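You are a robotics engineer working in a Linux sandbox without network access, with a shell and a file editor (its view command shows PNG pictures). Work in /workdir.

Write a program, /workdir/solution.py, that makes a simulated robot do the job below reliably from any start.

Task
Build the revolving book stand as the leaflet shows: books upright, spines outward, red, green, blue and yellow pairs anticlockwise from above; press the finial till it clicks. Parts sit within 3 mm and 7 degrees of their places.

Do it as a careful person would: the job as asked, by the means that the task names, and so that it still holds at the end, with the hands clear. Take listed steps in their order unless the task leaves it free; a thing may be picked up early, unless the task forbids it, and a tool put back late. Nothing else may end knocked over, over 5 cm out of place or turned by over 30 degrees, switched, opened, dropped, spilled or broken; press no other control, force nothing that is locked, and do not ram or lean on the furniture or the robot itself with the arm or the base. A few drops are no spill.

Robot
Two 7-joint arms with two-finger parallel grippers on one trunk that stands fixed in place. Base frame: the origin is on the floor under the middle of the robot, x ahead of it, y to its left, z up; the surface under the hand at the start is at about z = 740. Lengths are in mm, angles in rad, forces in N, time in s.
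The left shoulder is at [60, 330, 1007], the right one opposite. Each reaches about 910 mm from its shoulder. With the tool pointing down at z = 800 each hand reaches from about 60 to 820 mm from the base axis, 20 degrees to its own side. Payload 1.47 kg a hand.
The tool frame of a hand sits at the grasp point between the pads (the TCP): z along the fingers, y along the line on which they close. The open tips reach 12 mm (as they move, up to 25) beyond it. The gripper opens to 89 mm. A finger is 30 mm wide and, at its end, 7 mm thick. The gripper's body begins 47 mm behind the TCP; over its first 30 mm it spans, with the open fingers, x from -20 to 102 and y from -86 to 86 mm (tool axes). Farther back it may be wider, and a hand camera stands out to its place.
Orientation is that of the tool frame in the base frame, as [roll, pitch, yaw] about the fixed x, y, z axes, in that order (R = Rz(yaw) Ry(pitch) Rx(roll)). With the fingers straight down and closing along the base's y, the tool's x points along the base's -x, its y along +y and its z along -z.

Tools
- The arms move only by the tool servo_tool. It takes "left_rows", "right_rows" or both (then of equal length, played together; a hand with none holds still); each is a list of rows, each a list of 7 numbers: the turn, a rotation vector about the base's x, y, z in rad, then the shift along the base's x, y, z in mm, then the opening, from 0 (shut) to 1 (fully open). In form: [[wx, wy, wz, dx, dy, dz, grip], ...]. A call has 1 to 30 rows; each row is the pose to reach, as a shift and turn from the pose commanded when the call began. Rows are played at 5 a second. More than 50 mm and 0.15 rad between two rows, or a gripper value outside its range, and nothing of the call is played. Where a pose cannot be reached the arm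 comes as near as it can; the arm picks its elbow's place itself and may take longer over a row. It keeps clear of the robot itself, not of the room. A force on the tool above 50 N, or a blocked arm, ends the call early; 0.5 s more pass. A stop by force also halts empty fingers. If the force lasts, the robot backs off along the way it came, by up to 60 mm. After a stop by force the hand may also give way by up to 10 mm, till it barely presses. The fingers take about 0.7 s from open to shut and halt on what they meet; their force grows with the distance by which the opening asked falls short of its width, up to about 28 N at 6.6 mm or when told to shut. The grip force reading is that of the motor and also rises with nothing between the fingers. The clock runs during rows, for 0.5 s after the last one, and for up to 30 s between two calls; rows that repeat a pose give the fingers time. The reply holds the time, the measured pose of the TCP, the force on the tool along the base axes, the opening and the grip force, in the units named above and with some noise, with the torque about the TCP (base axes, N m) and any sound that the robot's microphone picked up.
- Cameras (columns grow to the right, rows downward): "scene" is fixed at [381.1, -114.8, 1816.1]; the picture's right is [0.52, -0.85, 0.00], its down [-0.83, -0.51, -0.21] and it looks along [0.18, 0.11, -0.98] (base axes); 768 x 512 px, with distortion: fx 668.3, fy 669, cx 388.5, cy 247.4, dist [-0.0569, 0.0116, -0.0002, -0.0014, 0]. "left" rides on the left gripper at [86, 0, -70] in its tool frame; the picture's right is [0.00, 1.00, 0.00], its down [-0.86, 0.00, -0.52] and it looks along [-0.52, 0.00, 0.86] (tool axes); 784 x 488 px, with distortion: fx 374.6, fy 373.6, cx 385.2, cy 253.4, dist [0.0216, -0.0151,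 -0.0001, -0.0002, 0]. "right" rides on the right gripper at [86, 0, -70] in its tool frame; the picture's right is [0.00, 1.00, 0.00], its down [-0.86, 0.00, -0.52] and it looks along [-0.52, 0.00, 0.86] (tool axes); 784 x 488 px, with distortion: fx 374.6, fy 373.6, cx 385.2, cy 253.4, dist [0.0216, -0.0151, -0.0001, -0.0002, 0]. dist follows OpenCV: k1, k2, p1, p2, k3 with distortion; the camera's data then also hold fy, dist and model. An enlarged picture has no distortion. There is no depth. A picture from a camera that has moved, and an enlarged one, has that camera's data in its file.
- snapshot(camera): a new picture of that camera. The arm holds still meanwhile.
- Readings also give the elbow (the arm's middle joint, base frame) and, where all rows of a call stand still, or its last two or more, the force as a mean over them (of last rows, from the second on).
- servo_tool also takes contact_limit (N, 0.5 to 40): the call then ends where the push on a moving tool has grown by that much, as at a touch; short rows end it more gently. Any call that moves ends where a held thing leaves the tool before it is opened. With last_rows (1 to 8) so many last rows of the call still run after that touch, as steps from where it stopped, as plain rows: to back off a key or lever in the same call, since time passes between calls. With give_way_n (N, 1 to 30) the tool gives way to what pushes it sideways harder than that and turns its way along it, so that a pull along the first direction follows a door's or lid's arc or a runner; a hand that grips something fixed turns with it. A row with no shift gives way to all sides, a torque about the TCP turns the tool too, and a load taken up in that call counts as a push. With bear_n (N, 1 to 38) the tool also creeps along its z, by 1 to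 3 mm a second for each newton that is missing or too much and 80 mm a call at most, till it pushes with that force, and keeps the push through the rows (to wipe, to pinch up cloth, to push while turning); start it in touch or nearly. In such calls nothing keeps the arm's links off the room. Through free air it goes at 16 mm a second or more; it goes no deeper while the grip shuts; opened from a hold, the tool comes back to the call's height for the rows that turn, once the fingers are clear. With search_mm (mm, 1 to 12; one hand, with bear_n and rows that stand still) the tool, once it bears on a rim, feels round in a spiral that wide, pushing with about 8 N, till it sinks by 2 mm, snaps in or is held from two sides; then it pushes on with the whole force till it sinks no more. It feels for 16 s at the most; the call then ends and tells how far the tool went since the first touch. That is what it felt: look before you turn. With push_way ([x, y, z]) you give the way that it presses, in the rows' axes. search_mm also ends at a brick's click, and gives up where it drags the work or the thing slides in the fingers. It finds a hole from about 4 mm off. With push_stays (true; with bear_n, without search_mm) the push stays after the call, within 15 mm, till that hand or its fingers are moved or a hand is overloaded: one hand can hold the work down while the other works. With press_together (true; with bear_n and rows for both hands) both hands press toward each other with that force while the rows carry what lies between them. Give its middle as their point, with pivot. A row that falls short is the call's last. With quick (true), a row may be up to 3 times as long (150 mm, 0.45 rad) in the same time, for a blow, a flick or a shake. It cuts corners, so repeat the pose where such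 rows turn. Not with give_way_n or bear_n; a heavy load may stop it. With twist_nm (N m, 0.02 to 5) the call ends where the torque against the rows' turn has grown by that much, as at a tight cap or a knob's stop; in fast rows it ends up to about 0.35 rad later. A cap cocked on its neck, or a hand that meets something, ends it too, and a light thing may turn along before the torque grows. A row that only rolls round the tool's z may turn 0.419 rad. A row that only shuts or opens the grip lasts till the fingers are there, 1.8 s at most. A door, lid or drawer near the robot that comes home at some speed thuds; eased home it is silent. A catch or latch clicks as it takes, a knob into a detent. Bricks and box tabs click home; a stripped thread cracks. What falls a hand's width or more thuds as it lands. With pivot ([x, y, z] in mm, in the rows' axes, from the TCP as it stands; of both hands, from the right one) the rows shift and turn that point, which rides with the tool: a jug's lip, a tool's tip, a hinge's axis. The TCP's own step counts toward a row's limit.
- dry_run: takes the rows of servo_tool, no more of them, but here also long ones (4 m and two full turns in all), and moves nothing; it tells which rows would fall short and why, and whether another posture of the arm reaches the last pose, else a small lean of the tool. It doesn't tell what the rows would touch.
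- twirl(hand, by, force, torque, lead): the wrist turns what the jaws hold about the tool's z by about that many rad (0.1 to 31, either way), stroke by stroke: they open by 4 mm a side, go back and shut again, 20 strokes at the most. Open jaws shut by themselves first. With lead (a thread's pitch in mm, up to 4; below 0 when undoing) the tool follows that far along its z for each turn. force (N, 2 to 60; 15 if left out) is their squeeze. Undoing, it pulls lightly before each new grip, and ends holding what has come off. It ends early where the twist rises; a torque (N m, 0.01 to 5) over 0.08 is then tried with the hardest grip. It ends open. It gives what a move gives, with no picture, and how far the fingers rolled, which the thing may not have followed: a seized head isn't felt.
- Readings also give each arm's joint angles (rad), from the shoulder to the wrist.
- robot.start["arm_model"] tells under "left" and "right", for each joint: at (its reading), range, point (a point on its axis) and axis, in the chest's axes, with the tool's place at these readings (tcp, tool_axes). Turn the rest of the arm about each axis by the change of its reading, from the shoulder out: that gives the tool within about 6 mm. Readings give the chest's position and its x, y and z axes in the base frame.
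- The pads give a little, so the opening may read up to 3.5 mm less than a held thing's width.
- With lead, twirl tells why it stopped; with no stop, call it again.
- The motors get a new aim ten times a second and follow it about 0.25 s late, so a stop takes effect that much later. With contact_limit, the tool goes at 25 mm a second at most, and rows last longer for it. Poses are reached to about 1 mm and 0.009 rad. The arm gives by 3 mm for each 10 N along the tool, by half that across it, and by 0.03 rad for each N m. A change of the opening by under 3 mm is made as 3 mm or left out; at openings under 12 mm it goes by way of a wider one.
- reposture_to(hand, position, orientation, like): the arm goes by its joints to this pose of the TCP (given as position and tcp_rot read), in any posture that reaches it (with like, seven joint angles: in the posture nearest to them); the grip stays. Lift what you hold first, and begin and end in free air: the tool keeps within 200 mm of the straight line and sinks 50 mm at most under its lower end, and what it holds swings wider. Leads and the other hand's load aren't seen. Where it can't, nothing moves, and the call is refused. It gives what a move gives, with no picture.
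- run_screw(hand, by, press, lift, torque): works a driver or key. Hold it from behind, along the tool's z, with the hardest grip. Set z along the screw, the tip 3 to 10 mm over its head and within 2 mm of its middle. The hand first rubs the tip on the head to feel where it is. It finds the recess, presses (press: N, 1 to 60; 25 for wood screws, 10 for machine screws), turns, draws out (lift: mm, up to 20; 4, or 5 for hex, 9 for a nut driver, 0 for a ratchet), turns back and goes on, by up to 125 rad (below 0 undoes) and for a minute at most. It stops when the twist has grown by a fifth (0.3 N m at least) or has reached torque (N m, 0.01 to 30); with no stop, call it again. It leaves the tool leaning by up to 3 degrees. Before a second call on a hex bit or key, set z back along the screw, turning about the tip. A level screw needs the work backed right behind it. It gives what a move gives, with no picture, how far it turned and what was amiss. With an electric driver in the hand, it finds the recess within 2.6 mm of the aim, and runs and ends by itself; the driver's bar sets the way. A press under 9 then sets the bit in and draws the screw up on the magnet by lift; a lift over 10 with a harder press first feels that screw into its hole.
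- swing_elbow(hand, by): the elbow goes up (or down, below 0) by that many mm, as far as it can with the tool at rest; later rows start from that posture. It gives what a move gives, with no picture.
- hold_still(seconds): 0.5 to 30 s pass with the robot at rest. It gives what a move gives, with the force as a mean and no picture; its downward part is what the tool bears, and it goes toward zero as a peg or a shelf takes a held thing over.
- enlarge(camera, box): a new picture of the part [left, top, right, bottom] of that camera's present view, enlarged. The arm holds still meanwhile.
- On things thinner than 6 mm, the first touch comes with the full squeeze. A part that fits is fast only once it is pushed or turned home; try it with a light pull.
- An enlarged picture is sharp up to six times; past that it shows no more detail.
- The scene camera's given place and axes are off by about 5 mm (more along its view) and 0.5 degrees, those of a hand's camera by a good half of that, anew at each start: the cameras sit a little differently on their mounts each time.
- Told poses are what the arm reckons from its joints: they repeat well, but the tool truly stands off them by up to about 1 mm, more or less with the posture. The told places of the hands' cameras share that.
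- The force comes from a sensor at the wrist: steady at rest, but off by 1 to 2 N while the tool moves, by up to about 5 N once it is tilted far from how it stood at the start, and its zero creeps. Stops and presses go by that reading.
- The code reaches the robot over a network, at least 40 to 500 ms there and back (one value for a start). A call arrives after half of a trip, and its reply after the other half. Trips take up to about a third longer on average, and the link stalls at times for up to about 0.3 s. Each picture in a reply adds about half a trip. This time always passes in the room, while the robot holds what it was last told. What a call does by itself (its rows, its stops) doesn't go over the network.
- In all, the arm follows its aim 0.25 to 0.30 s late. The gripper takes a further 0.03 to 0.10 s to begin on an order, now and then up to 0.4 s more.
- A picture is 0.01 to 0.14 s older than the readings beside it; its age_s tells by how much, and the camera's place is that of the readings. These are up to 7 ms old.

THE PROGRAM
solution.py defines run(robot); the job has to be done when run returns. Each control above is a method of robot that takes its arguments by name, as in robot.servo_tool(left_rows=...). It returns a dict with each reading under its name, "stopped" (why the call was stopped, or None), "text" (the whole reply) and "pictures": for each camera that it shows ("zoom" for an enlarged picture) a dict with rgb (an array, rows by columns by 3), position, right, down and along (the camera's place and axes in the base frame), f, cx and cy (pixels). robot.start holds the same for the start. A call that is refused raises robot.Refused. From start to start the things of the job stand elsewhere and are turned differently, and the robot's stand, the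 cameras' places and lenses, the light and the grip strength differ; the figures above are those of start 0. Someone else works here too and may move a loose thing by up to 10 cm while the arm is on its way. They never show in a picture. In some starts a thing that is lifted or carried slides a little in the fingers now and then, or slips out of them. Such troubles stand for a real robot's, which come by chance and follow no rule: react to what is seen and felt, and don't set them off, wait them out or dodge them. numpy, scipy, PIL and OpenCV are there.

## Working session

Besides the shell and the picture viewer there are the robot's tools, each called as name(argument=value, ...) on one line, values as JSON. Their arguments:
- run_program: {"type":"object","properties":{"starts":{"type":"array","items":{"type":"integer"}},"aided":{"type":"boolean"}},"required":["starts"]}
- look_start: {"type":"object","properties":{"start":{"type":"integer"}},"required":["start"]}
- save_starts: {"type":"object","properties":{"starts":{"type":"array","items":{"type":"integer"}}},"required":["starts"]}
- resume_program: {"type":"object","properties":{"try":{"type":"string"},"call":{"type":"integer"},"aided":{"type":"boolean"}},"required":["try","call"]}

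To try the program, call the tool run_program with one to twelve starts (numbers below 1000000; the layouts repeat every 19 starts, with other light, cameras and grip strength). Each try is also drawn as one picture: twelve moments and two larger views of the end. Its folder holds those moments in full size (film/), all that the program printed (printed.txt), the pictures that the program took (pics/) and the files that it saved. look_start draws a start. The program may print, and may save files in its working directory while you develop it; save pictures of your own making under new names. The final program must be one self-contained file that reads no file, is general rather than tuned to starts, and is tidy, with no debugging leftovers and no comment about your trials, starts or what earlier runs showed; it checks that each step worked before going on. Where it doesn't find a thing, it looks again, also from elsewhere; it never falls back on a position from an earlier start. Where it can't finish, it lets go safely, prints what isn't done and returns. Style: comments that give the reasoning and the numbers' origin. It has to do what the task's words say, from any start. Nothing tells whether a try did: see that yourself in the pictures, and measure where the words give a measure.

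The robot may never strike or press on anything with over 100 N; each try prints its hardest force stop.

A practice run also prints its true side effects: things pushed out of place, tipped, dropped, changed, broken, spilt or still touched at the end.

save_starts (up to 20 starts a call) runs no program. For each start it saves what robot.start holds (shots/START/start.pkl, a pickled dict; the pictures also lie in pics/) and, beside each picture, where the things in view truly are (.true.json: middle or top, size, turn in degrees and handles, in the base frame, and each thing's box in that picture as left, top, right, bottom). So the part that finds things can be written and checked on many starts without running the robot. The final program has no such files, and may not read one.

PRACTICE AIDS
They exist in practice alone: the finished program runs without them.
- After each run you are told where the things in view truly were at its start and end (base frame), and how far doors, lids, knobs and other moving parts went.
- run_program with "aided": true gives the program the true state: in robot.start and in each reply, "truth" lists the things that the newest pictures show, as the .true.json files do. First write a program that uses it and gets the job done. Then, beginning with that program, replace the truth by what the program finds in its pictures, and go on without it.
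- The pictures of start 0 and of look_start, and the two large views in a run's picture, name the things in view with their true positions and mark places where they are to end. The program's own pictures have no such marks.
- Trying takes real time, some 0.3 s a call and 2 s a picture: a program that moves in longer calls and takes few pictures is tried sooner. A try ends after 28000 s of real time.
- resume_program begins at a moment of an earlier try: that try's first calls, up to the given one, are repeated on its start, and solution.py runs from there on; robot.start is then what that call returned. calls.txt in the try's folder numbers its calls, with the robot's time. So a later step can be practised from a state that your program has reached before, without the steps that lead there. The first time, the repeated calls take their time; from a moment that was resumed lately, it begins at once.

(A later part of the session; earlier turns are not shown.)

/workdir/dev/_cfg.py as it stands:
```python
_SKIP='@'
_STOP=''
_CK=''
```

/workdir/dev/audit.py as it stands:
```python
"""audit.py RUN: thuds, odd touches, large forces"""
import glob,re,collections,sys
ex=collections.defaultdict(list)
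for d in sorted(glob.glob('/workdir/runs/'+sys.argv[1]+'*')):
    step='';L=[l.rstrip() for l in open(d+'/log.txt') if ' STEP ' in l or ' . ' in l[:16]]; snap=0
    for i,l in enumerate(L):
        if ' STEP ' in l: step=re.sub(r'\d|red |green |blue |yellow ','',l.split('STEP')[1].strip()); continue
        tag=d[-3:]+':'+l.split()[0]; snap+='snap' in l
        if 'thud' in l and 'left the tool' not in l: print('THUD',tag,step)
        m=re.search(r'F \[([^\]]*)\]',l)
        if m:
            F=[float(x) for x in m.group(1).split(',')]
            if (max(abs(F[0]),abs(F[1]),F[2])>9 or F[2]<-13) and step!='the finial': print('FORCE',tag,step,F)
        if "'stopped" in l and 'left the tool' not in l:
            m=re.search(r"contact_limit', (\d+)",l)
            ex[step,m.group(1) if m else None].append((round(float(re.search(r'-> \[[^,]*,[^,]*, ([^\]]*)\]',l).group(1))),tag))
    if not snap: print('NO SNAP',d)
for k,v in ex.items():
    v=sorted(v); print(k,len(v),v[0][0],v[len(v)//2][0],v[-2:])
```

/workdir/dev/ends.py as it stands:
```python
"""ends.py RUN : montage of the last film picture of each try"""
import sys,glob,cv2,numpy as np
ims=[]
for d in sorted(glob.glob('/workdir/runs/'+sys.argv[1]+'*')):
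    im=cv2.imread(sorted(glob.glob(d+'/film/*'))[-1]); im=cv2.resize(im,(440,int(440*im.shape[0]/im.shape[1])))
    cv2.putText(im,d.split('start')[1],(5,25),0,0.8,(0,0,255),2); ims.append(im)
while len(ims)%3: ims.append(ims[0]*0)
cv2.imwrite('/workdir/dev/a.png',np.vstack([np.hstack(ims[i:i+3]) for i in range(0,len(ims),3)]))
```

View /workdir/dev/a.png

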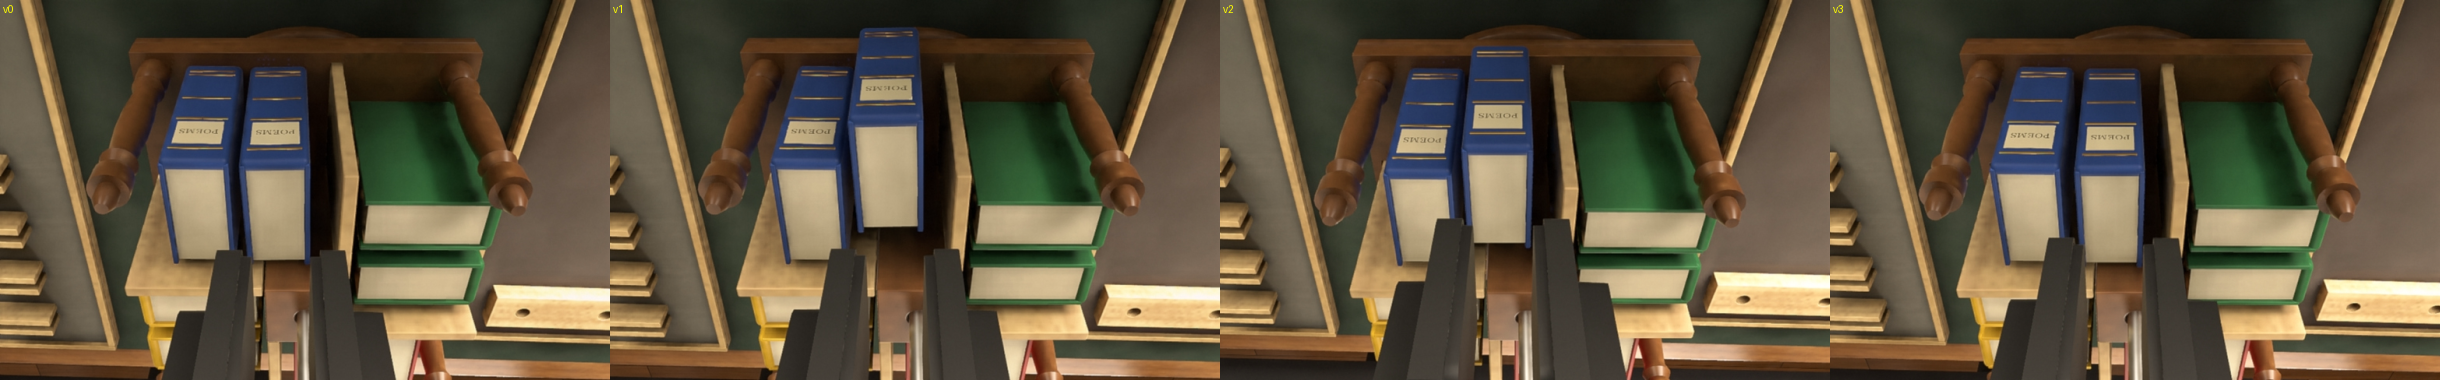

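```bash
cd /workdir && cp -r src keep/src_060 && dev/go.sh && wc -l solution.py && python3 dev/lint.py | tail; cat dev/go.sh dev/mk.sh
```

```text
2675 solution.py
unused methods []
unused attrs set()
undefined x top
undefined y top
undefined z top
undefined side top
undefined shape top
undefined cover top
undefined self top
[]
#!/bin/bash
# go.sh [stop step name] [checkpoint file] : builds the logging version
cd /workdir; python3 - "$@" <<'Q'
import sys,base64,os
a=sys.argv[1:]+['','']
open('dev/_cfg.py','w').write('_SKIP=%r\n_STOP=%r\n_CK=%r\n'%(os.environ.get('SKIP','@'),a[0],base64.b64encode(open(a[1],'rb').read()).decode() if a[1] else ''))
Q
dev/mk.sh dev/_cfg.py dev/harness.py dev/x_model.py dev/drive.py
#!/bin/bash
# concatenates src/*.py (and any extra files) into solution.py
cd /workdir; python3 - "$@" <<'P'
import sys,glob
parts=[open(f).read().strip('\n') for f in sorted(glob.glob('src/*.py'))+sys.argv[1:]]
s='\n\n\n'.join(parts)+'\n'
compile(s,'solution.py','exec')
open('solution.py','w').write(s)
open('dev/sol.py','w').write('\n\n\n'.join(parts[:len(parts)-len(sys.argv)+1])+'\n')
P
```

run_program(starts=[209,210,211,212,213,214,215,216,217,218,219,220])

```text
start 209: the program ran to its end; ended at 1148 s after 805 calls; force stops 0; side effects: none; picture: runs/061_start209/film.png
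truly, at the start (base frame, mm): weighted foot middle [565.0, -20.0, 818.0], turned 164.0 degrees; bearing ring middle [703.0, 57.0, 744.0], turned -129.0 degrees; lower deck middle [668.0, 306.0, 795.0], turned -93.0 degrees; top deck middle [502.0, 314.0, 759.0], turned -93.0 degrees; partition middle [448.0, 168.0, 792.0], turned -93.0 degrees; turned post middle [480.0, -191.0, 799.0], turned -90.0 degrees; miniature book middle [655.0, -246.0, 783.0], turned -87.0 degrees; miniature book middle [753.0, -347.0, 775.0], turned -32.0 degrees; partition middle [490.0, 166.0, 792.0], turned -93.0 degrees; turned post middle [480.0, -247.0, 799.0], turned -90.0 degrees; miniature book middle [537.0, -184.0, 783.0], turned 145.0 degrees; miniature book middle [574.0, -415.0, 775.0], turned 85.0 degrees; partition middle [532.0, 164.0, 792.0], turned -93.0 degrees; turned post middle [480.0, -303.0, 799.0], turned -90.0 degrees; miniature book middle [537.0, -303.0, 783.0], turned 77.0 degrees; miniature book middle [655.0, -188.0, 783.0], turned -92.0 degrees
truly, at the end (base frame, mm): weighted foot middle [502.0, -22.0, 818.0], turned 165.0 degrees; bearing ring middle [502.0, -21.0, 762.0], turned -129.0 degrees; lower deck middle [502.0, -22.0, 813.0], turned -88.0 degrees; top deck middle [503.0, -22.0, 873.0], turned -88.0 degrees; turned post middle [435.0, 41.0, 821.0], turned 26.0 degrees; miniature book middle [459.0, -63.0, 816.0], turned -88.0 degrees; miniature book middle [458.0, -31.0, 816.0], turned -88.0 degrees; miniature book middle [512.0, -66.0, 816.0], turned 2.0 degrees; miniature book middle [544.0, -66.0, 816.0], turned 2.0 degrees; partition middle [490.0, -66.0, 815.0], turned -88.0 degrees; turned post middle [570.0, -84.0, 821.0],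 turned -111.0 degrees; miniature book middle [546.0, 20.0, 816.0], turned 92.0 degrees; miniature book middle [547.0, -12.0, 816.0], turned 92.0 degrees; partition middle [458.0, -10.0, 815.0], turned 2.0 degrees; turned post middle [440.0, -89.0, 821.0], turned 114.0 degrees; miniature book middle [493.0, 23.0, 816.0], turned -178.0 degrees

start 210: the program ran to its end; ended at 1599 s after 892 calls; force stops 0; side effects: none; picture: runs/061_start210/film.png
truly, at the start (base frame, mm): weighted foot middle [374.0, -179.0, 818.0], turned 20.0 degrees; bearing ring middle [479.0, 15.0, 752.0], turned -72.0 degrees; lower deck middle [513.0, 170.0, 795.0], turned -86.0 degrees; top deck middle [347.0, 158.0, 759.0], turned -86.0 degrees; partition middle [311.0, 7.0, 792.0], turned -86.0 degrees; turned post middle [322.0, -337.0, 799.0], turned -89.0 degrees; miniature book middle [498.0, -389.0, 783.0], turned -86.0 degrees; miniature book middle [604.0, -557.0, 775.0], turned -155.0 degrees; partition middle [353.0, 10.0, 792.0], turned -86.0 degrees; turned post middle [323.0, -393.0, 799.0], turned -89.0 degrees; miniature book middle [370.0, -334.0, 783.0], turned 35.0 degrees; miniature book middle [285.0, -589.0, 775.0], turned -111.0 degrees; partition middle [395.0, 13.0, 792.0], turned -86.0 degrees; turned post middle [324.0, -449.0, 799.0], turned -89.0 degrees; miniature book middle [477.0, -490.0, 783.0], turned 45.0 degrees; miniature book middle [497.0, -331.0, 783.0], turned -91.0 degrees
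truly, at the end (base frame, mm): weighted foot middle [383.0, -173.0, 818.0], turned 18.0 degrees; lower deck middle [383.0, -172.0, 813.0], turned -88.0 degrees; top deck middle [383.0, -173.0, 873.0], turned -88.0 degrees; partition middle [371.0, -217.0, 815.0], turned 92.0 degrees; miniature book middle [340.0, -214.0, 816.0], turned -88.0 degrees; miniature book middle [338.0, -182.0, 816.0], turned -88.0 degrees; turned post middle [315.0, -111.0, 821.0], turned 49.0 degrees; turned post middle [321.0, -240.0, 821.0], turned 128.0 degrees; finial middle [383.0, -173.0, 900.0], turned -86.0 degrees; book board middle [419.0, -419.0, 749.0], turned -89.0 degrees; polishing cloth middle [554.0, -734.0, 767.0], its own corners [[539.0, -719.0, 741.0], [576.0, -827.0, 748.0], [578.0, -675.0, 792.0], [576.0, -616.0, 741.0]], 19% lying open
partition 4, attempt 1: no partition is in sight
blue book 1, attempt 1: the blue book slipped out of the fingers
the finial, attempt 1: the finial slipped out of the fingers

start 211: the program ran to its end; ended at 1418 s after 986 calls; force stops 0; side effects: none; picture: runs/061_start211/film.png
truly, at the start (base frame, mm): weighted foot middle [488.0, -44.0, 818.0], turned 7.0 degrees; bearing ring middle [524.0, 178.0, 752.0], turned 60.0 degrees; lower deck middle [518.0, 293.0, 795.0], turned -90.0 degrees; top deck middle [352.0, 293.0, 759.0], turned -90.0 degrees; partition middle [305.0, 145.0, 792.0], turned -90.0 degrees; turned post middle [349.0, -175.0, 799.0], turned -102.0 degrees; miniature book middle [509.0, -265.0, 783.0], turned -99.0 degrees; miniature book middle [377.0, -434.0, 775.0], turned 89.0 degrees; partition middle [347.0, 145.0, 792.0], turned -90.0 degrees; turned post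 middle [338.0, -230.0, 799.0], turned -102.0 degrees; miniature book middle [431.0, -189.0, 783.0], turned -106.0 degrees; miniature book middle [485.0, -379.0, 783.0], turned -98.0 degrees; partition middle [389.0, 145.0, 792.0], turned -90.0 degrees; turned post middle [326.0, -285.0, 799.0], turned -102.0 degrees; miniature book middle [377.0, -311.0, 783.0], turned -44.0 degrees; miniature book middle [521.0, -209.0, 783.0], turned -104.0 degrees
truly, at the end (base frame, mm): weighted foot middle [488.0, -44.0, 818.0], turned 7.0 degrees; lower deck middle [488.0, -44.0, 813.0], turned -96.0 degrees; top deck middle [489.0, -44.0, 873.0], turned -96.0 degrees; turned post middle [416.0, -101.0, 821.0], turned -109.0 degrees; miniature book middle [442.0, -47.0, 816.0], turned -96.0 degrees; miniature book middle [439.0, -78.0, 816.0], turned -97.0 degrees; partition middle [447.0, -26.0, 815.0], turned -7.0 degrees; turned post middle [431.0, 28.0, 821.0], turned 7.0 degrees; turned post middle [560.0, 13.0, 821.0], turned -109.0 degrees; miniature book middle [536.0, -10.0, 816.0], turned 84.0 degrees; partition middle [506.0, -2.0, 815.0], turned 83.0 degrees; miniature book middle [454.0, 5.0, 816.0], turned 174.0 degrees; miniature book middle [485.0, 1.0, 816.0], turned 173.0 degrees; finial middle [488.0, -44.0, 900.0], turned -69.0 degrees; polishing cloth middle [554.0, -585.0, 767.0], its own corners [[538.0, -570.0, 741.0], [576.0, -677.0, 748.0], [577.0, -525.0, 792.0], [576.0, -467.0, 741.0]], 19% lying open; book board middle [425.0, -277.0, 749.0], turned -102.0 degrees
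partition 4, attempt 1: the partition slipped out of the fingers
post 3, attempt 1: the post does not sit in its place
green book 1, attempt 1: the green book does not go down onto the deck
the finial, attempt 1: the finial slipped out of the fingers

start 212: the program ran to its end; ended at 1730 s after 1044 calls; force stops 0; side effects: none; picture: runs/061_start212/film.png
truly, at the start (base frame, mm): weighted foot middle [517.0, -57.0, 818.0], turned -95.0 degrees; bearing ring middle [605.0, 69.0, 752.0], turned 31.0 degrees; lower deck middle [621.0, 208.0, 795.0], turned -90.0 degrees; top deck middle [452.0, 243.0, 759.0], turned -90.0 degrees; partition middle [405.0, 95.0, 792.0], turned -90.0 degrees; turned post middle [430.0, -241.0, 799.0], turned -90.0 degrees; miniature book middle [574.0, -300.0, 783.0], turned 53.0 degrees; miniature book middle [484.0, -350.0, 783.0], turned -105.0 degrees; partition middle [447.0, 95.0, 792.0], turned -90.0 degrees; turned post middle [430.0, -297.0, 799.0], turned -90.0 degrees; miniature book middle [513.0, -238.0, 783.0], turned -94.0 degrees; miniature book middle [605.0, -412.0, 783.0], turned -86.0 degrees; partition middle [489.0, 95.0, 792.0], turned -90.0 degrees; turned post middle [430.0, -353.0, 799.0], turned -90.0 degrees; miniature book middle [398.0, -480.0, 775.0], turned -14.0 degrees; miniature book middle [605.0, -238.0, 783.0], turned -92.0 degrees
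truly, at the end (base frame, mm): lower deck middle [520.0, -71.0, 813.0], turned -89.0 degrees; top deck middle [520.0, -71.0, 873.0], turned -89.0 degrees; turned post middle [586.0, -134.0, 821.0], turned -135.0 degrees; miniature book middle [475.0, -79.0, 816.0], turned -89.0 degrees; miniature book middle [475.0, -111.0, 816.0], turned -89.0 degrees; turned post middle [456.0, -137.0, 821.0], turned 136.0 degrees; turned post middle [453.0, -7.0, 821.0], turned 25.0 degrees; partition middle [476.0, -58.0, 815.0], turned 1.0 degrees; finial middle [520.0, -71.0, 900.0], turned 132.0 degrees
the foot, attempt 1: the foot is not where it was seen
blue book 1, attempt 1: the blue book met something on its way down
blue book 1, attempt 2: the blue book slipped out of the fingers
blue book 2, attempt 1: the blue book slipped out of the fingers

start 213: the program ran to its end; ended at 1300 s after 860 calls; force stops 0; side effects: none; picture: runs/061_start213/film.png
truly, at the start (base frame, mm): weighted foot middle [490.0, -143.0, 818.0], turned -19.0 degrees; bearing ring middle [468.0, 72.0, 752.0], turned -146.0 degrees; lower deck middle [515.0, 195.0, 795.0], turned -92.0 degrees; top deck middle [349.0, 200.0, 759.0], turned -92.0 degrees; partition middle [298.0, 54.0, 792.0], turned -92.0 degrees; turned post middle [330.0, -291.0, 799.0], turned -90.0 degrees; miniature book middle [505.0, -346.0, 783.0], turned -87.0 degrees; miniature book middle [584.0, -463.0, 775.0], turned 162.0 degrees; partition middle [340.0, 53.0, 792.0], turned -92.0 degrees; turned post middle [330.0, -347.0, 799.0], turned -90.0 degrees; miniature book middle [413.0, -288.0, 783.0], turned -94.0 degrees; miniature book middle [352.0, -539.0, 775.0], turned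 -153.0 degrees; partition middle [382.0, 51.0, 792.0], turned -92.0 degrees; turned post middle [330.0, -403.0, 799.0], turned -90.0 degrees; miniature book middle [413.0, -462.0, 783.0], turned -88.0 degrees; miniature book middle [505.0, -288.0, 783.0], turned -92.0 degrees
truly, at the end (base frame, mm): weighted foot middle [466.0, -125.0, 818.0], turned -20.0 degrees; lower deck middle [466.0, -125.0, 813.0], turned -88.0 degrees; top deck middle [466.0, -125.0, 873.0], turned -88.0 degrees; turned post middle [533.0, -187.0, 821.0], turned -110.0 degrees; miniature book middle [422.0, -166.0, 816.0], turned -88.0 degrees; miniature book middle [421.0, -134.0, 816.0], turned -88.0 degrees; partition middle [422.0, -113.0, 815.0], turned 2.0 degrees; turned post middle [403.0, -192.0, 821.0], turned 136.0 degrees; miniature book middle [475.0, -169.0, 816.0], turned 2.0 degrees; miniature book middle [510.0, -83.0, 816.0], turned 92.0 degrees; miniature book middle [510.0, -115.0, 816.0], turned 92.0 degrees; turned post middle [399.0, -62.0, 821.0], turned 92.0 degrees; finial middle [466.0, -125.0, 900.0], turned 160.0 degrees; book board middle [425.0, -375.0, 749.0], turned -90.0 degrees; polishing cloth middle [554.0, -684.0, 767.0], its own corners [[539.0, -669.0, 741.0], [576.0, -777.0, 748.0], [578.0, -625.0, 792.0], [576.0, -566.0, 741.0]], 19% lying open

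start 214: the program ran to its end; ended at 1132 s after 709 calls; force stops 0; side effects: none; picture: runs/061_start214/film.png
truly, at the start (base frame, mm): weighted foot middle [555.0, -121.0, 818.0], turned -94.0 degrees; bearing ring middle [578.0, 79.0, 752.0], turned -179.0 degrees; lower deck middle [568.0, 193.0, 795.0], turned -90.0 degrees; top deck middle [402.0, 193.0, 759.0], turned -90.0 degrees; partition middle [355.0, 45.0, 792.0], turned -90.0 degrees; turned post middle [380.0, -291.0, 799.0], turned -90.0 degrees; miniature book middle [555.0, -346.0, 783.0], turned -87.0 degrees; miniature book middle [437.0, -528.0, 775.0], turned -6.0 degrees; partition middle [397.0, 45.0, 792.0], turned -90.0 degrees; turned post middle [380.0, -347.0, 799.0], turned -90.0 degrees; miniature book middle [438.0, -284.0, 783.0], turned 106.0 degrees; miniature book middle [510.0, -531.0, 775.0], turned -97.0 degrees; partition middle [439.0, 45.0, 792.0], turned -90.0 degrees; turned post middle [380.0, -403.0, 799.0], turned -90.0 degrees; miniature book middle [418.0, -401.0, 783.0], turned 171.0 degrees; miniature book middle [555.0, -288.0, 783.0], turned -92.0 degrees
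truly, at the end (base frame, mm): weighted foot middle [454.0, -131.0, 818.0], turned -96.0 degrees; lower deck middle [454.0, -132.0, 813.0], turned -90.0 degrees; top deck middle [401.0, 193.0, 759.0], turned -90.0 degrees; partition middle [410.0, -118.0, 816.0], turned 0.0 degrees; turned post middle [397.0, -80.0, 746.0], turned -51.0 degrees; miniature book middle [555.0, -346.0, 783.0], turned -87.0 degrees; miniature book middle [437.0, -528.0, 775.0], turned -6.0 degrees; partition middle [468.0, -89.0, 816.0], turned 91.0 degrees; turned post middle [519.0, -66.0, 821.0], turned -66.0 degrees; miniature book middle [438.0, -284.0, 783.0], turned 106.0 degrees; miniature book middle [510.0, -531.0, 775.0], turned -97.0 degrees; partition middle [499.0, -145.0, 815.0], turned 1.0 degrees; turned post middle [520.0, -197.0, 821.0], turned -113.0 degrees; miniature book middle [418.0, -401.0, 783.0], turned 171.0 degrees; miniature book middle [555.0, -288.0, 783.0], turned -92.0 degrees; partition middle [439.0, -176.0, 816.0], turned -90.0 degrees
post 3, attempt 1: the post slipped out of the fingers
post 3, attempt 2: the fingers missed the post
post 3, attempt 3: the fingers missed the post
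post 3, attempt 4: the fingers missed the post
post 3, attempt 5: the fingers missed the post
post 3, attempt 6: the fingers missed the post
post 3, attempt 7: the fingers missed the post
post 3, attempt 8: the fingers missed the post
post 3, attempt 9: the post is not where it was seen
post 3, attempt 10: the fingers missed the post
post 3, attempt 11: the post is not where it was seen
post 3, attempt 12: the fingers missed the post
Not done: post 3, post 4, red book 1, red book 2, green book 1, green

start 215: the program ran to its end; ended at 1334 s after 856 calls; force stops 0; side effects: none; picture: runs/061_start215/film.png
truly, at the start (base frame, mm): weighted foot middle [548.0, 8.0, 818.0], turned 163.0 degrees; bearing ring middle [581.0, 205.0, 752.0], turned -94.0 degrees; lower deck middle [615.0, 351.0, 795.0], turned -94.0 degrees; top deck middle [449.0, 363.0, 759.0], turned -94.0 degrees; partition middle [392.0, 218.0, 792.0], turned -94.0 degrees; turned post middle [430.0, -141.0, 799.0], turned -90.0 degrees; miniature book middle [605.0, -196.0, 783.0], turned -87.0 degrees; miniature book middle [588.0, -246.0, 783.0], turned -65.0 degrees; partition middle [434.0, 216.0, 792.0], turned -94.0 degrees; turned post middle [430.0, -197.0, 799.0], turned -90.0 degrees; miniature book middle [513.0, -138.0, 783.0], turned -94.0 degrees; miniature book middle [390.0, -388.0, 775.0], turned 78.0 degrees; partition middle [476.0, 213.0, 792.0], turned -94.0 degrees; turned post middle [430.0, -253.0, 799.0], turned -90.0 degrees; miniature book middle [590.0, -381.0, 775.0], turned -94.0 degrees; miniature book middle [605.0, -138.0, 783.0], turned -92.0 degrees
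truly, at the end (base frame, mm): lower deck middle [473.0, 13.0, 813.0], turned -88.0 degrees; top deck middle [473.0, 13.0, 873.0], turned -88.0 degrees; turned post middle [535.0, 79.0, 821.0], turned -66.0 degrees; partition middle [485.0, 57.0, 815.0], turned -88.0 degrees; turned post middle [406.0, 76.0, 821.0], turned 69.0 degrees; miniature book middle [432.0, 57.0, 816.0], turned -179.0 degrees; miniature book middle [464.0, 57.0, 816.0], turned -178.0 degrees; finial middle [472.0, 13.0, 900.0], turned 177.0 degrees

start 216: the program ran to its end; ended at 1218 s after 862 calls; force stops 0; side effects: none; picture: runs/061_start216/film.png
truly, at the start (base frame, mm): weighted foot middle [494.0, -128.0, 818.0], turned -74.0 degrees; bearing ring middle [477.0, 42.0, 752.0], turned -96.0 degrees; lower deck middle [516.0, 187.0, 795.0], turned -96.0 degrees; top deck middle [351.0, 205.0, 759.0], turned -96.0 degrees; partition middle [288.0, 62.0, 792.0], turned -96.0 degrees; turned post middle [330.0, -291.0, 799.0], turned -90.0 degrees; miniature book middle [505.0, -346.0, 783.0], turned -87.0 degrees; miniature book middle [587.0, -417.0, 775.0], turned -2.0 degrees; partition middle [330.0, 58.0, 792.0], turned -96.0 degrees; turned post middle [330.0, -347.0, 799.0], turned -90.0 degrees; miniature book middle [413.0, -288.0, 783.0], turned -94.0 degrees; miniature book middle [605.0, -503.0, 775.0], turned 60.0 degrees; partition middle [372.0, 53.0, 792.0], turned -96.0 degrees; turned post middle [330.0, -403.0, 799.0], turned -90.0 degrees; miniature book middle [376.0, -539.0, 775.0], turned 56.0 degrees; miniature book middle [505.0, -288.0, 783.0], turned -92.0 degrees
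truly, at the end (base frame, mm): weighted foot middle [478.0, -112.0, 818.0], turned -75.0 degrees; lower deck middle [478.0, -111.0, 813.0], turned -88.0 degrees; top deck middle [478.0, -111.0, 873.0], turned -87.0 degrees; partition middle [434.0, -100.0, 815.0], turned 2.0 degrees; turned post middle [416.0, -179.0, 821.0], turned 69.0 degrees; miniature book middle [435.0, -153.0, 816.0], turned -88.0 degrees; miniature book middle [434.0, -121.0, 816.0], turned -88.0 degrees; turned post middle [540.0, -43.0, 821.0], turned -65.0 degrees; miniature book middle [518.0, -155.0, 816.0], turned 2.0 degrees; miniature book middle [524.0, -102.0, 816.0], turned 92.0 degrees; turned post middle [411.0, -49.0, 821.0], turned 93.0 degrees; miniature book middle [436.0, -69.0, 816.0], turned -178.0 degrees; miniature book middle [469.0, -67.0, 816.0], turned -177.0 degrees; finial middle [478.0, -112.0, 900.0], turned -168.0 degrees; book board middle [425.0, -375.0, 749.0], turned -90.0 degrees; polishing cloth middle [554.0, -684.0, 767.0], its own corners [[539.0, -669.0, 741.0], [576.0, -777.0, 748.0], [578.0, -625.0, 792.0], [576.0, -566.0, 741.0]], 19% lying open

start 217: the program ran to its end; ended at 1203 s after 886 calls; force stops 0; side effects: none; picture: runs/061_start217/film.png
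truly, at the start (base frame, mm): weighted foot middle [612.0, -104.0, 818.0], turned 174.0 degrees; bearing ring middle [602.0, 68.0, 752.0], turned 19.0 degrees; lower deck middle [618.0, 243.0, 795.0], turned -90.0 degrees; top deck middle [452.0, 243.0, 759.0], turned -90.0 degrees; partition middle [405.0, 95.0, 792.0], turned -90.0 degrees; turned post middle [430.0, -241.0, 799.0], turned -90.0 degrees; miniature book middle [573.0, -315.0, 783.0], turned 23.0 degrees; miniature book middle [521.0, -394.0, 783.0], turned -57.0 degrees; partition middle [447.0, 95.0, 792.0], turned -90.0 degrees; turned post middle [430.0, -297.0, 799.0], turned -90.0 degrees; miniature book middle [513.0, -238.0, 783.0], turned -94.0 degrees; miniature book middle [698.0, -340.0, 775.0], turned 159.0 degrees; partition middle [489.0, 95.0, 792.0], turned -90.0 degrees; turned post middle [430.0, -353.0, 799.0], turned -90.0 degrees; miniature book middle [365.0, -484.0, 775.0], turned -98.0 degrees; miniature book middle [605.0, -238.0, 783.0], turned -92.0 degrees
truly, at the end (base frame, mm): weighted foot middle [520.0, -70.0, 818.0], turned 173.0 degrees; lower deck middle [520.0, -70.0, 813.0], turned -89.0 degrees; top deck middle [521.0, -70.0, 873.0], turned -89.0 degrees; partition middle [533.0, -25.0, 815.0], turned 91.0 degrees; turned post middle [587.0, -133.0, 821.0], turned -133.0 degrees; miniature book middle [477.0, -110.0, 816.0], turned -89.0 degrees; miniature book middle [476.0, -78.0, 816.0], turned -88.0 degrees; partition middle [565.0, -82.0, 815.0], turned 1.0 degrees; turned post middle [584.0, -3.0, 821.0], turned -88.0 degrees; partition middle [477.0, -57.0, 815.0], turned 1.0 degrees; turned post middle [454.0, -6.0, 821.0], turned 69.0 degrees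; miniature book middle [565.0, -29.0, 816.0], turned 91.0 degrees; miniature book middle [566.0, -60.0, 816.0], turned 92.0 degrees; turned post middle [457.0, -136.0, 821.0], turned 70.0 degrees; miniature book middle [512.0, -25.0, 816.0], turned 2.0 degrees; miniature book middle [479.0, -26.0, 816.0], turned -178.0 degrees
the top deck, attempt 1: the top deck slipped out of the fingers

start 218: the program ran to its end; ended at 1455 s after 859 calls; force stops 0; side effects: none; picture: runs/061_start218/film.png
truly, at the start (base frame, mm): weighted foot middle [383.0, -84.0, 818.0], turned -71.0 degrees; bearing ring middle [490.0, 105.0, 752.0], turned -156.0 degrees; lower deck middle [518.0, 243.0, 795.0], turned -90.0 degrees; top deck middle [352.0, 243.0, 759.0], turned -90.0 degrees; partition middle [305.0, 95.0, 792.0], turned -90.0 degrees; turned post middle [330.0, -241.0, 799.0], turned -90.0 degrees; miniature book middle [505.0, -296.0, 783.0], turned -87.0 degrees; miniature book middle [425.0, -413.0, 783.0], turned -72.0 degrees; partition middle [347.0, 95.0, 792.0], turned -90.0 degrees; turned post middle [330.0, -297.0, 799.0], turned -90.0 degrees; miniature book middle [430.0, -236.0, 783.0], turned 131.0 degrees; miniature book middle [505.0, -412.0, 783.0], turned -86.0 degrees; partition middle [389.0, 95.0, 792.0], turned -90.0 degrees; turned post middle [330.0, -353.0, 799.0], turned -90.0 degrees; miniature book middle [593.0, -366.0, 775.0], turned -157.0 degrees; miniature book middle [505.0, -238.0, 783.0], turned -92.0 degrees
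truly, at the end (base frame, mm): weighted foot middle [383.0, -84.0, 818.0], turned -71.0 degrees; bearing ring middle [382.0, -84.0, 762.0], turned -162.0 degrees; lower deck middle [383.0, -83.0, 813.0], turned -88.0 degrees; top deck middle [383.0, -84.0, 873.0], turned -88.0 degrees; partition middle [371.0, -128.0, 815.0], turned -89.0 degrees; turned post middle [446.0, -16.0, 821.0], turned -89.0 degrees; miniature book middle [339.0, -124.0, 816.0], turned -89.0 degrees; miniature book middle [339.0, -92.0, 816.0], turned -88.0 degrees; partition middle [339.0, -71.0, 815.0], turned 2.0 degrees; turned post middle [316.0, -21.0, 821.0], turned 70.0 degrees; miniature book middle [424.0, -127.0, 816.0], turned 1.0 degrees; partition middle [395.0, -39.0, 815.0], turned 92.0 degrees; turned post middle [449.0, -147.0, 821.0], turned -112.0 degrees; miniature book middle [426.0, -43.0, 816.0], turned 91.0 degrees; partition middle [426.0, -96.0, 815.0], turned 2.0 degrees; turned post middle [320.0, -150.0, 821.0], turned 113.0 degrees

start 219: the program ran to its end; ended at 1402 s after 999 calls; force stops 0; side effects: none; picture: runs/061_start219/film.png
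truly, at the start (base frame, mm): weighted foot middle [447.0, -92.0, 818.0], turned -87.0 degrees; bearing ring middle [297.0, 4.0, 744.0], turned 33.0 degrees; lower deck middle [518.0, 243.0, 795.0], turned -90.0 degrees; top deck middle [352.0, 243.0, 759.0], turned -90.0 degrees; partition middle [305.0, 95.0, 792.0], turned -90.0 degrees; turned post middle [330.0, -241.0, 799.0], turned -90.0 degrees; miniature book middle [505.0, -296.0, 783.0], turned -87.0 degrees; miniature book middle [278.0, -476.0, 775.0], turned 27.0 degrees; partition middle [347.0, 95.0, 792.0], turned -90.0 degrees; turned post middle [330.0, -297.0, 799.0], turned -90.0 degrees; miniature book middle [413.0, -238.0, 783.0], turned -94.0 degrees; miniature book middle [592.0, -353.0, 775.0], turned 6.0 degrees; partition middle [389.0, 95.0, 792.0], turned -90.0 degrees; turned post middle [330.0, -353.0, 799.0], turned -90.0 degrees; miniature book middle [445.0, -351.0, 783.0], turned -24.0 degrees; miniature book middle [505.0, -238.0, 783.0], turned -92.0 degrees
truly, at the end (base frame, mm): lower deck middle [447.0, -92.0, 813.0], turned -87.0 degrees; top deck middle [447.0, -92.0, 873.0], turned -87.0 degrees; partition middle [458.0, -47.0, 815.0], turned 93.0 degrees; turned post middle [509.0, -24.0, 821.0], turned -88.0 degrees; miniature book middle [404.0, -133.0, 816.0], turned -88.0 degrees; miniature book middle [402.0, -101.0, 816.0], turned -87.0 degrees; turned post middle [515.0, -154.0, 821.0], turned -132.0 degrees; partition middle [492.0, -103.0, 815.0], turned 3.0 degrees; turned post middle [385.0, -159.0, 821.0], turned 92.0 degrees; miniature book middle [491.0, -82.0, 816.0], turned 92.0 degrees; miniature book middle [490.0, -50.0, 816.0], turned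 93.0 degrees; partition middle [402.0, -80.0, 815.0], turned -177.0 degrees; turned post middle [379.0, -30.0, 821.0], turned 70.0 degrees; miniature book middle [406.0, -49.0, 816.0], turned -178.0 degrees; miniature book middle [437.0, -47.0, 816.0], turned -178.0 degrees; finial middle [447.0, -92.0, 900.0], turned -175.0 degrees
partition 3, attempt 1: the partition slipped out of the fingers
partition 3, attempt 2: the partition slipped out of the fingers

start 220: the program ran to its end; ended at 1279 s after 829 calls; force stops 0; side effects: none; picture: runs/061_start220/film.png
truly, at the start (base frame, mm): weighted foot middle [459.0, -75.0, 818.0], turned -171.0 degrees; bearing ring middle [595.0, 3.0, 744.0], turned 5.0 degrees; lower deck middle [565.0, 263.0, 795.0], turned -88.0 degrees; top deck middle [399.0, 257.0, 759.0], turned -88.0 degrees; partition middle [357.0, 108.0, 792.0], turned -88.0 degrees; turned post middle [380.0, -241.0, 799.0], turned -90.0 degrees; miniature book middle [555.0, -296.0, 783.0], turned -87.0 degrees; miniature book middle [463.0, -354.0, 783.0], turned -93.0 degrees; partition middle [399.0, 109.0, 792.0], turned -88.0 degrees; turned post middle [380.0, -297.0, 799.0], turned -90.0 degrees; miniature book middle [463.0, -238.0, 783.0], turned -94.0 degrees; miniature book middle [349.0, -480.0, 775.0], turned 75.0 degrees; partition middle [441.0, 111.0, 792.0], turned -88.0 degrees; turned post middle [380.0, -353.0, 799.0], turned -90.0 degrees; miniature book middle [463.0, -412.0, 783.0], turned -88.0 degrees; miniature book middle [555.0, -238.0, 783.0], turned -92.0 degrees
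truly, at the end (base frame, mm): weighted foot middle [459.0, -75.0, 818.0], turned -171.0 degrees; lower deck middle [459.0, -75.0, 813.0], turned -89.0 degrees; top deck middle [459.0, -75.0, 873.0], turned -89.0 degrees; partition middle [471.0, -30.0, 815.0], turned 91.0 degrees; turned post middle [525.0, -138.0, 821.0], turned -134.0 degrees; miniature book middle [415.0, -83.0, 816.0], turned -89.0 degrees; miniature book middle [415.0, -115.0, 816.0], turned -89.0 degrees; partition middle [503.0, -87.0, 815.0], turned 2.0 degrees; turned post middle [393.0, -11.0, 821.0], turned 47.0 degrees; miniature book middle [500.0, -119.0, 816.0], turned 1.0 degrees; partition middle [416.0, -62.0, 815.0], turned 1.0 degrees; turned post middle [522.0, -8.0, 821.0], turned -66.0 degrees; partition middle [446.0, -119.0, 815.0], turned -89.0 degrees; turned post middle [396.0, -141.0, 821.0], turned 113.0 degrees; miniature book middle [450.0, -29.0, 816.0], turned -180.0 degrees; finial middle [459.0, -75.0, 900.0], turned 3.0 degrees
```

```bash
cd /workdir; python3 dev/audit.py 061 2>&1 | tail -30; python3 dev/ends.py 061; grep -n "STEP\|PRINT" runs/061_start214/printed.txt | cut -c1-160 | tail -30; ls runs/061_start214 | head -40
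```

```text
FORCE 211:395 post  [-0.4, -0.6, 10.1]
FORCE 214:407 post  [1.6, 3.1, 9.2]
NO SNAP /workdir/runs/061_start214
('the foot', '3') 9 870 870 [(871, '217:71'), (872, '212:101')]
('the lower deck', '5') 12 860 861 [(861, '220:99'), (866, '210:124')]
('partition ', '4') 41 858 859 [(868, '211:192'), (868, '216:231')]
('post ', '4') 45 866 866 [(867, '220:284'), (875, '211:377')]
('book ', '3') 98 768 857 [(870, '211:579'), (870, '211:586')]
('the top deck', '5') 11 895 896 [(896, '220:784'), (898, '219:913')]
('the finial', '5') 9 902 903 [(905, '213:837'), (905, '217:860')]
('the finial', '4') 11 941 942 [(942, '217:870'), (942, '219:986')]
('the finial', '3') 3 771 775 [(775, '218:803'), (776, '219:947')]
('partition ', '7') 3 859 868 [(868, '211:196'), (868, '211:200')]
('post ', '7') 4 874 874 [(874, '211:406'), (874, '211:412')]
('book ', '6') 1 840 840 [(840, '211:596')]
('the lower deck', '3') 5 770 770 [(771, '212:153'), (771, '213:112')]
('book ', '4') 1 874 874 [(874, '212:650')]
('partition ', '3') 2 767 797 [(767, '219:255'), (797, '219:368')]
('checking book ', '1') 1 876 876 [(876, '220:728')]
calls.txt
ck_0.pkl
ck_100.pkl
ck_151.pkl
ck_180.pkl
ck_211.pkl
ck_244.pkl
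ck_273.pkl
ck_302.pkl
ck_332.pkl
ck_362.pkl
ck_48.pkl
ck_71.pkl
dump.pkl
film
film.png
log.txt
pics
printed.txt
solution.py
```

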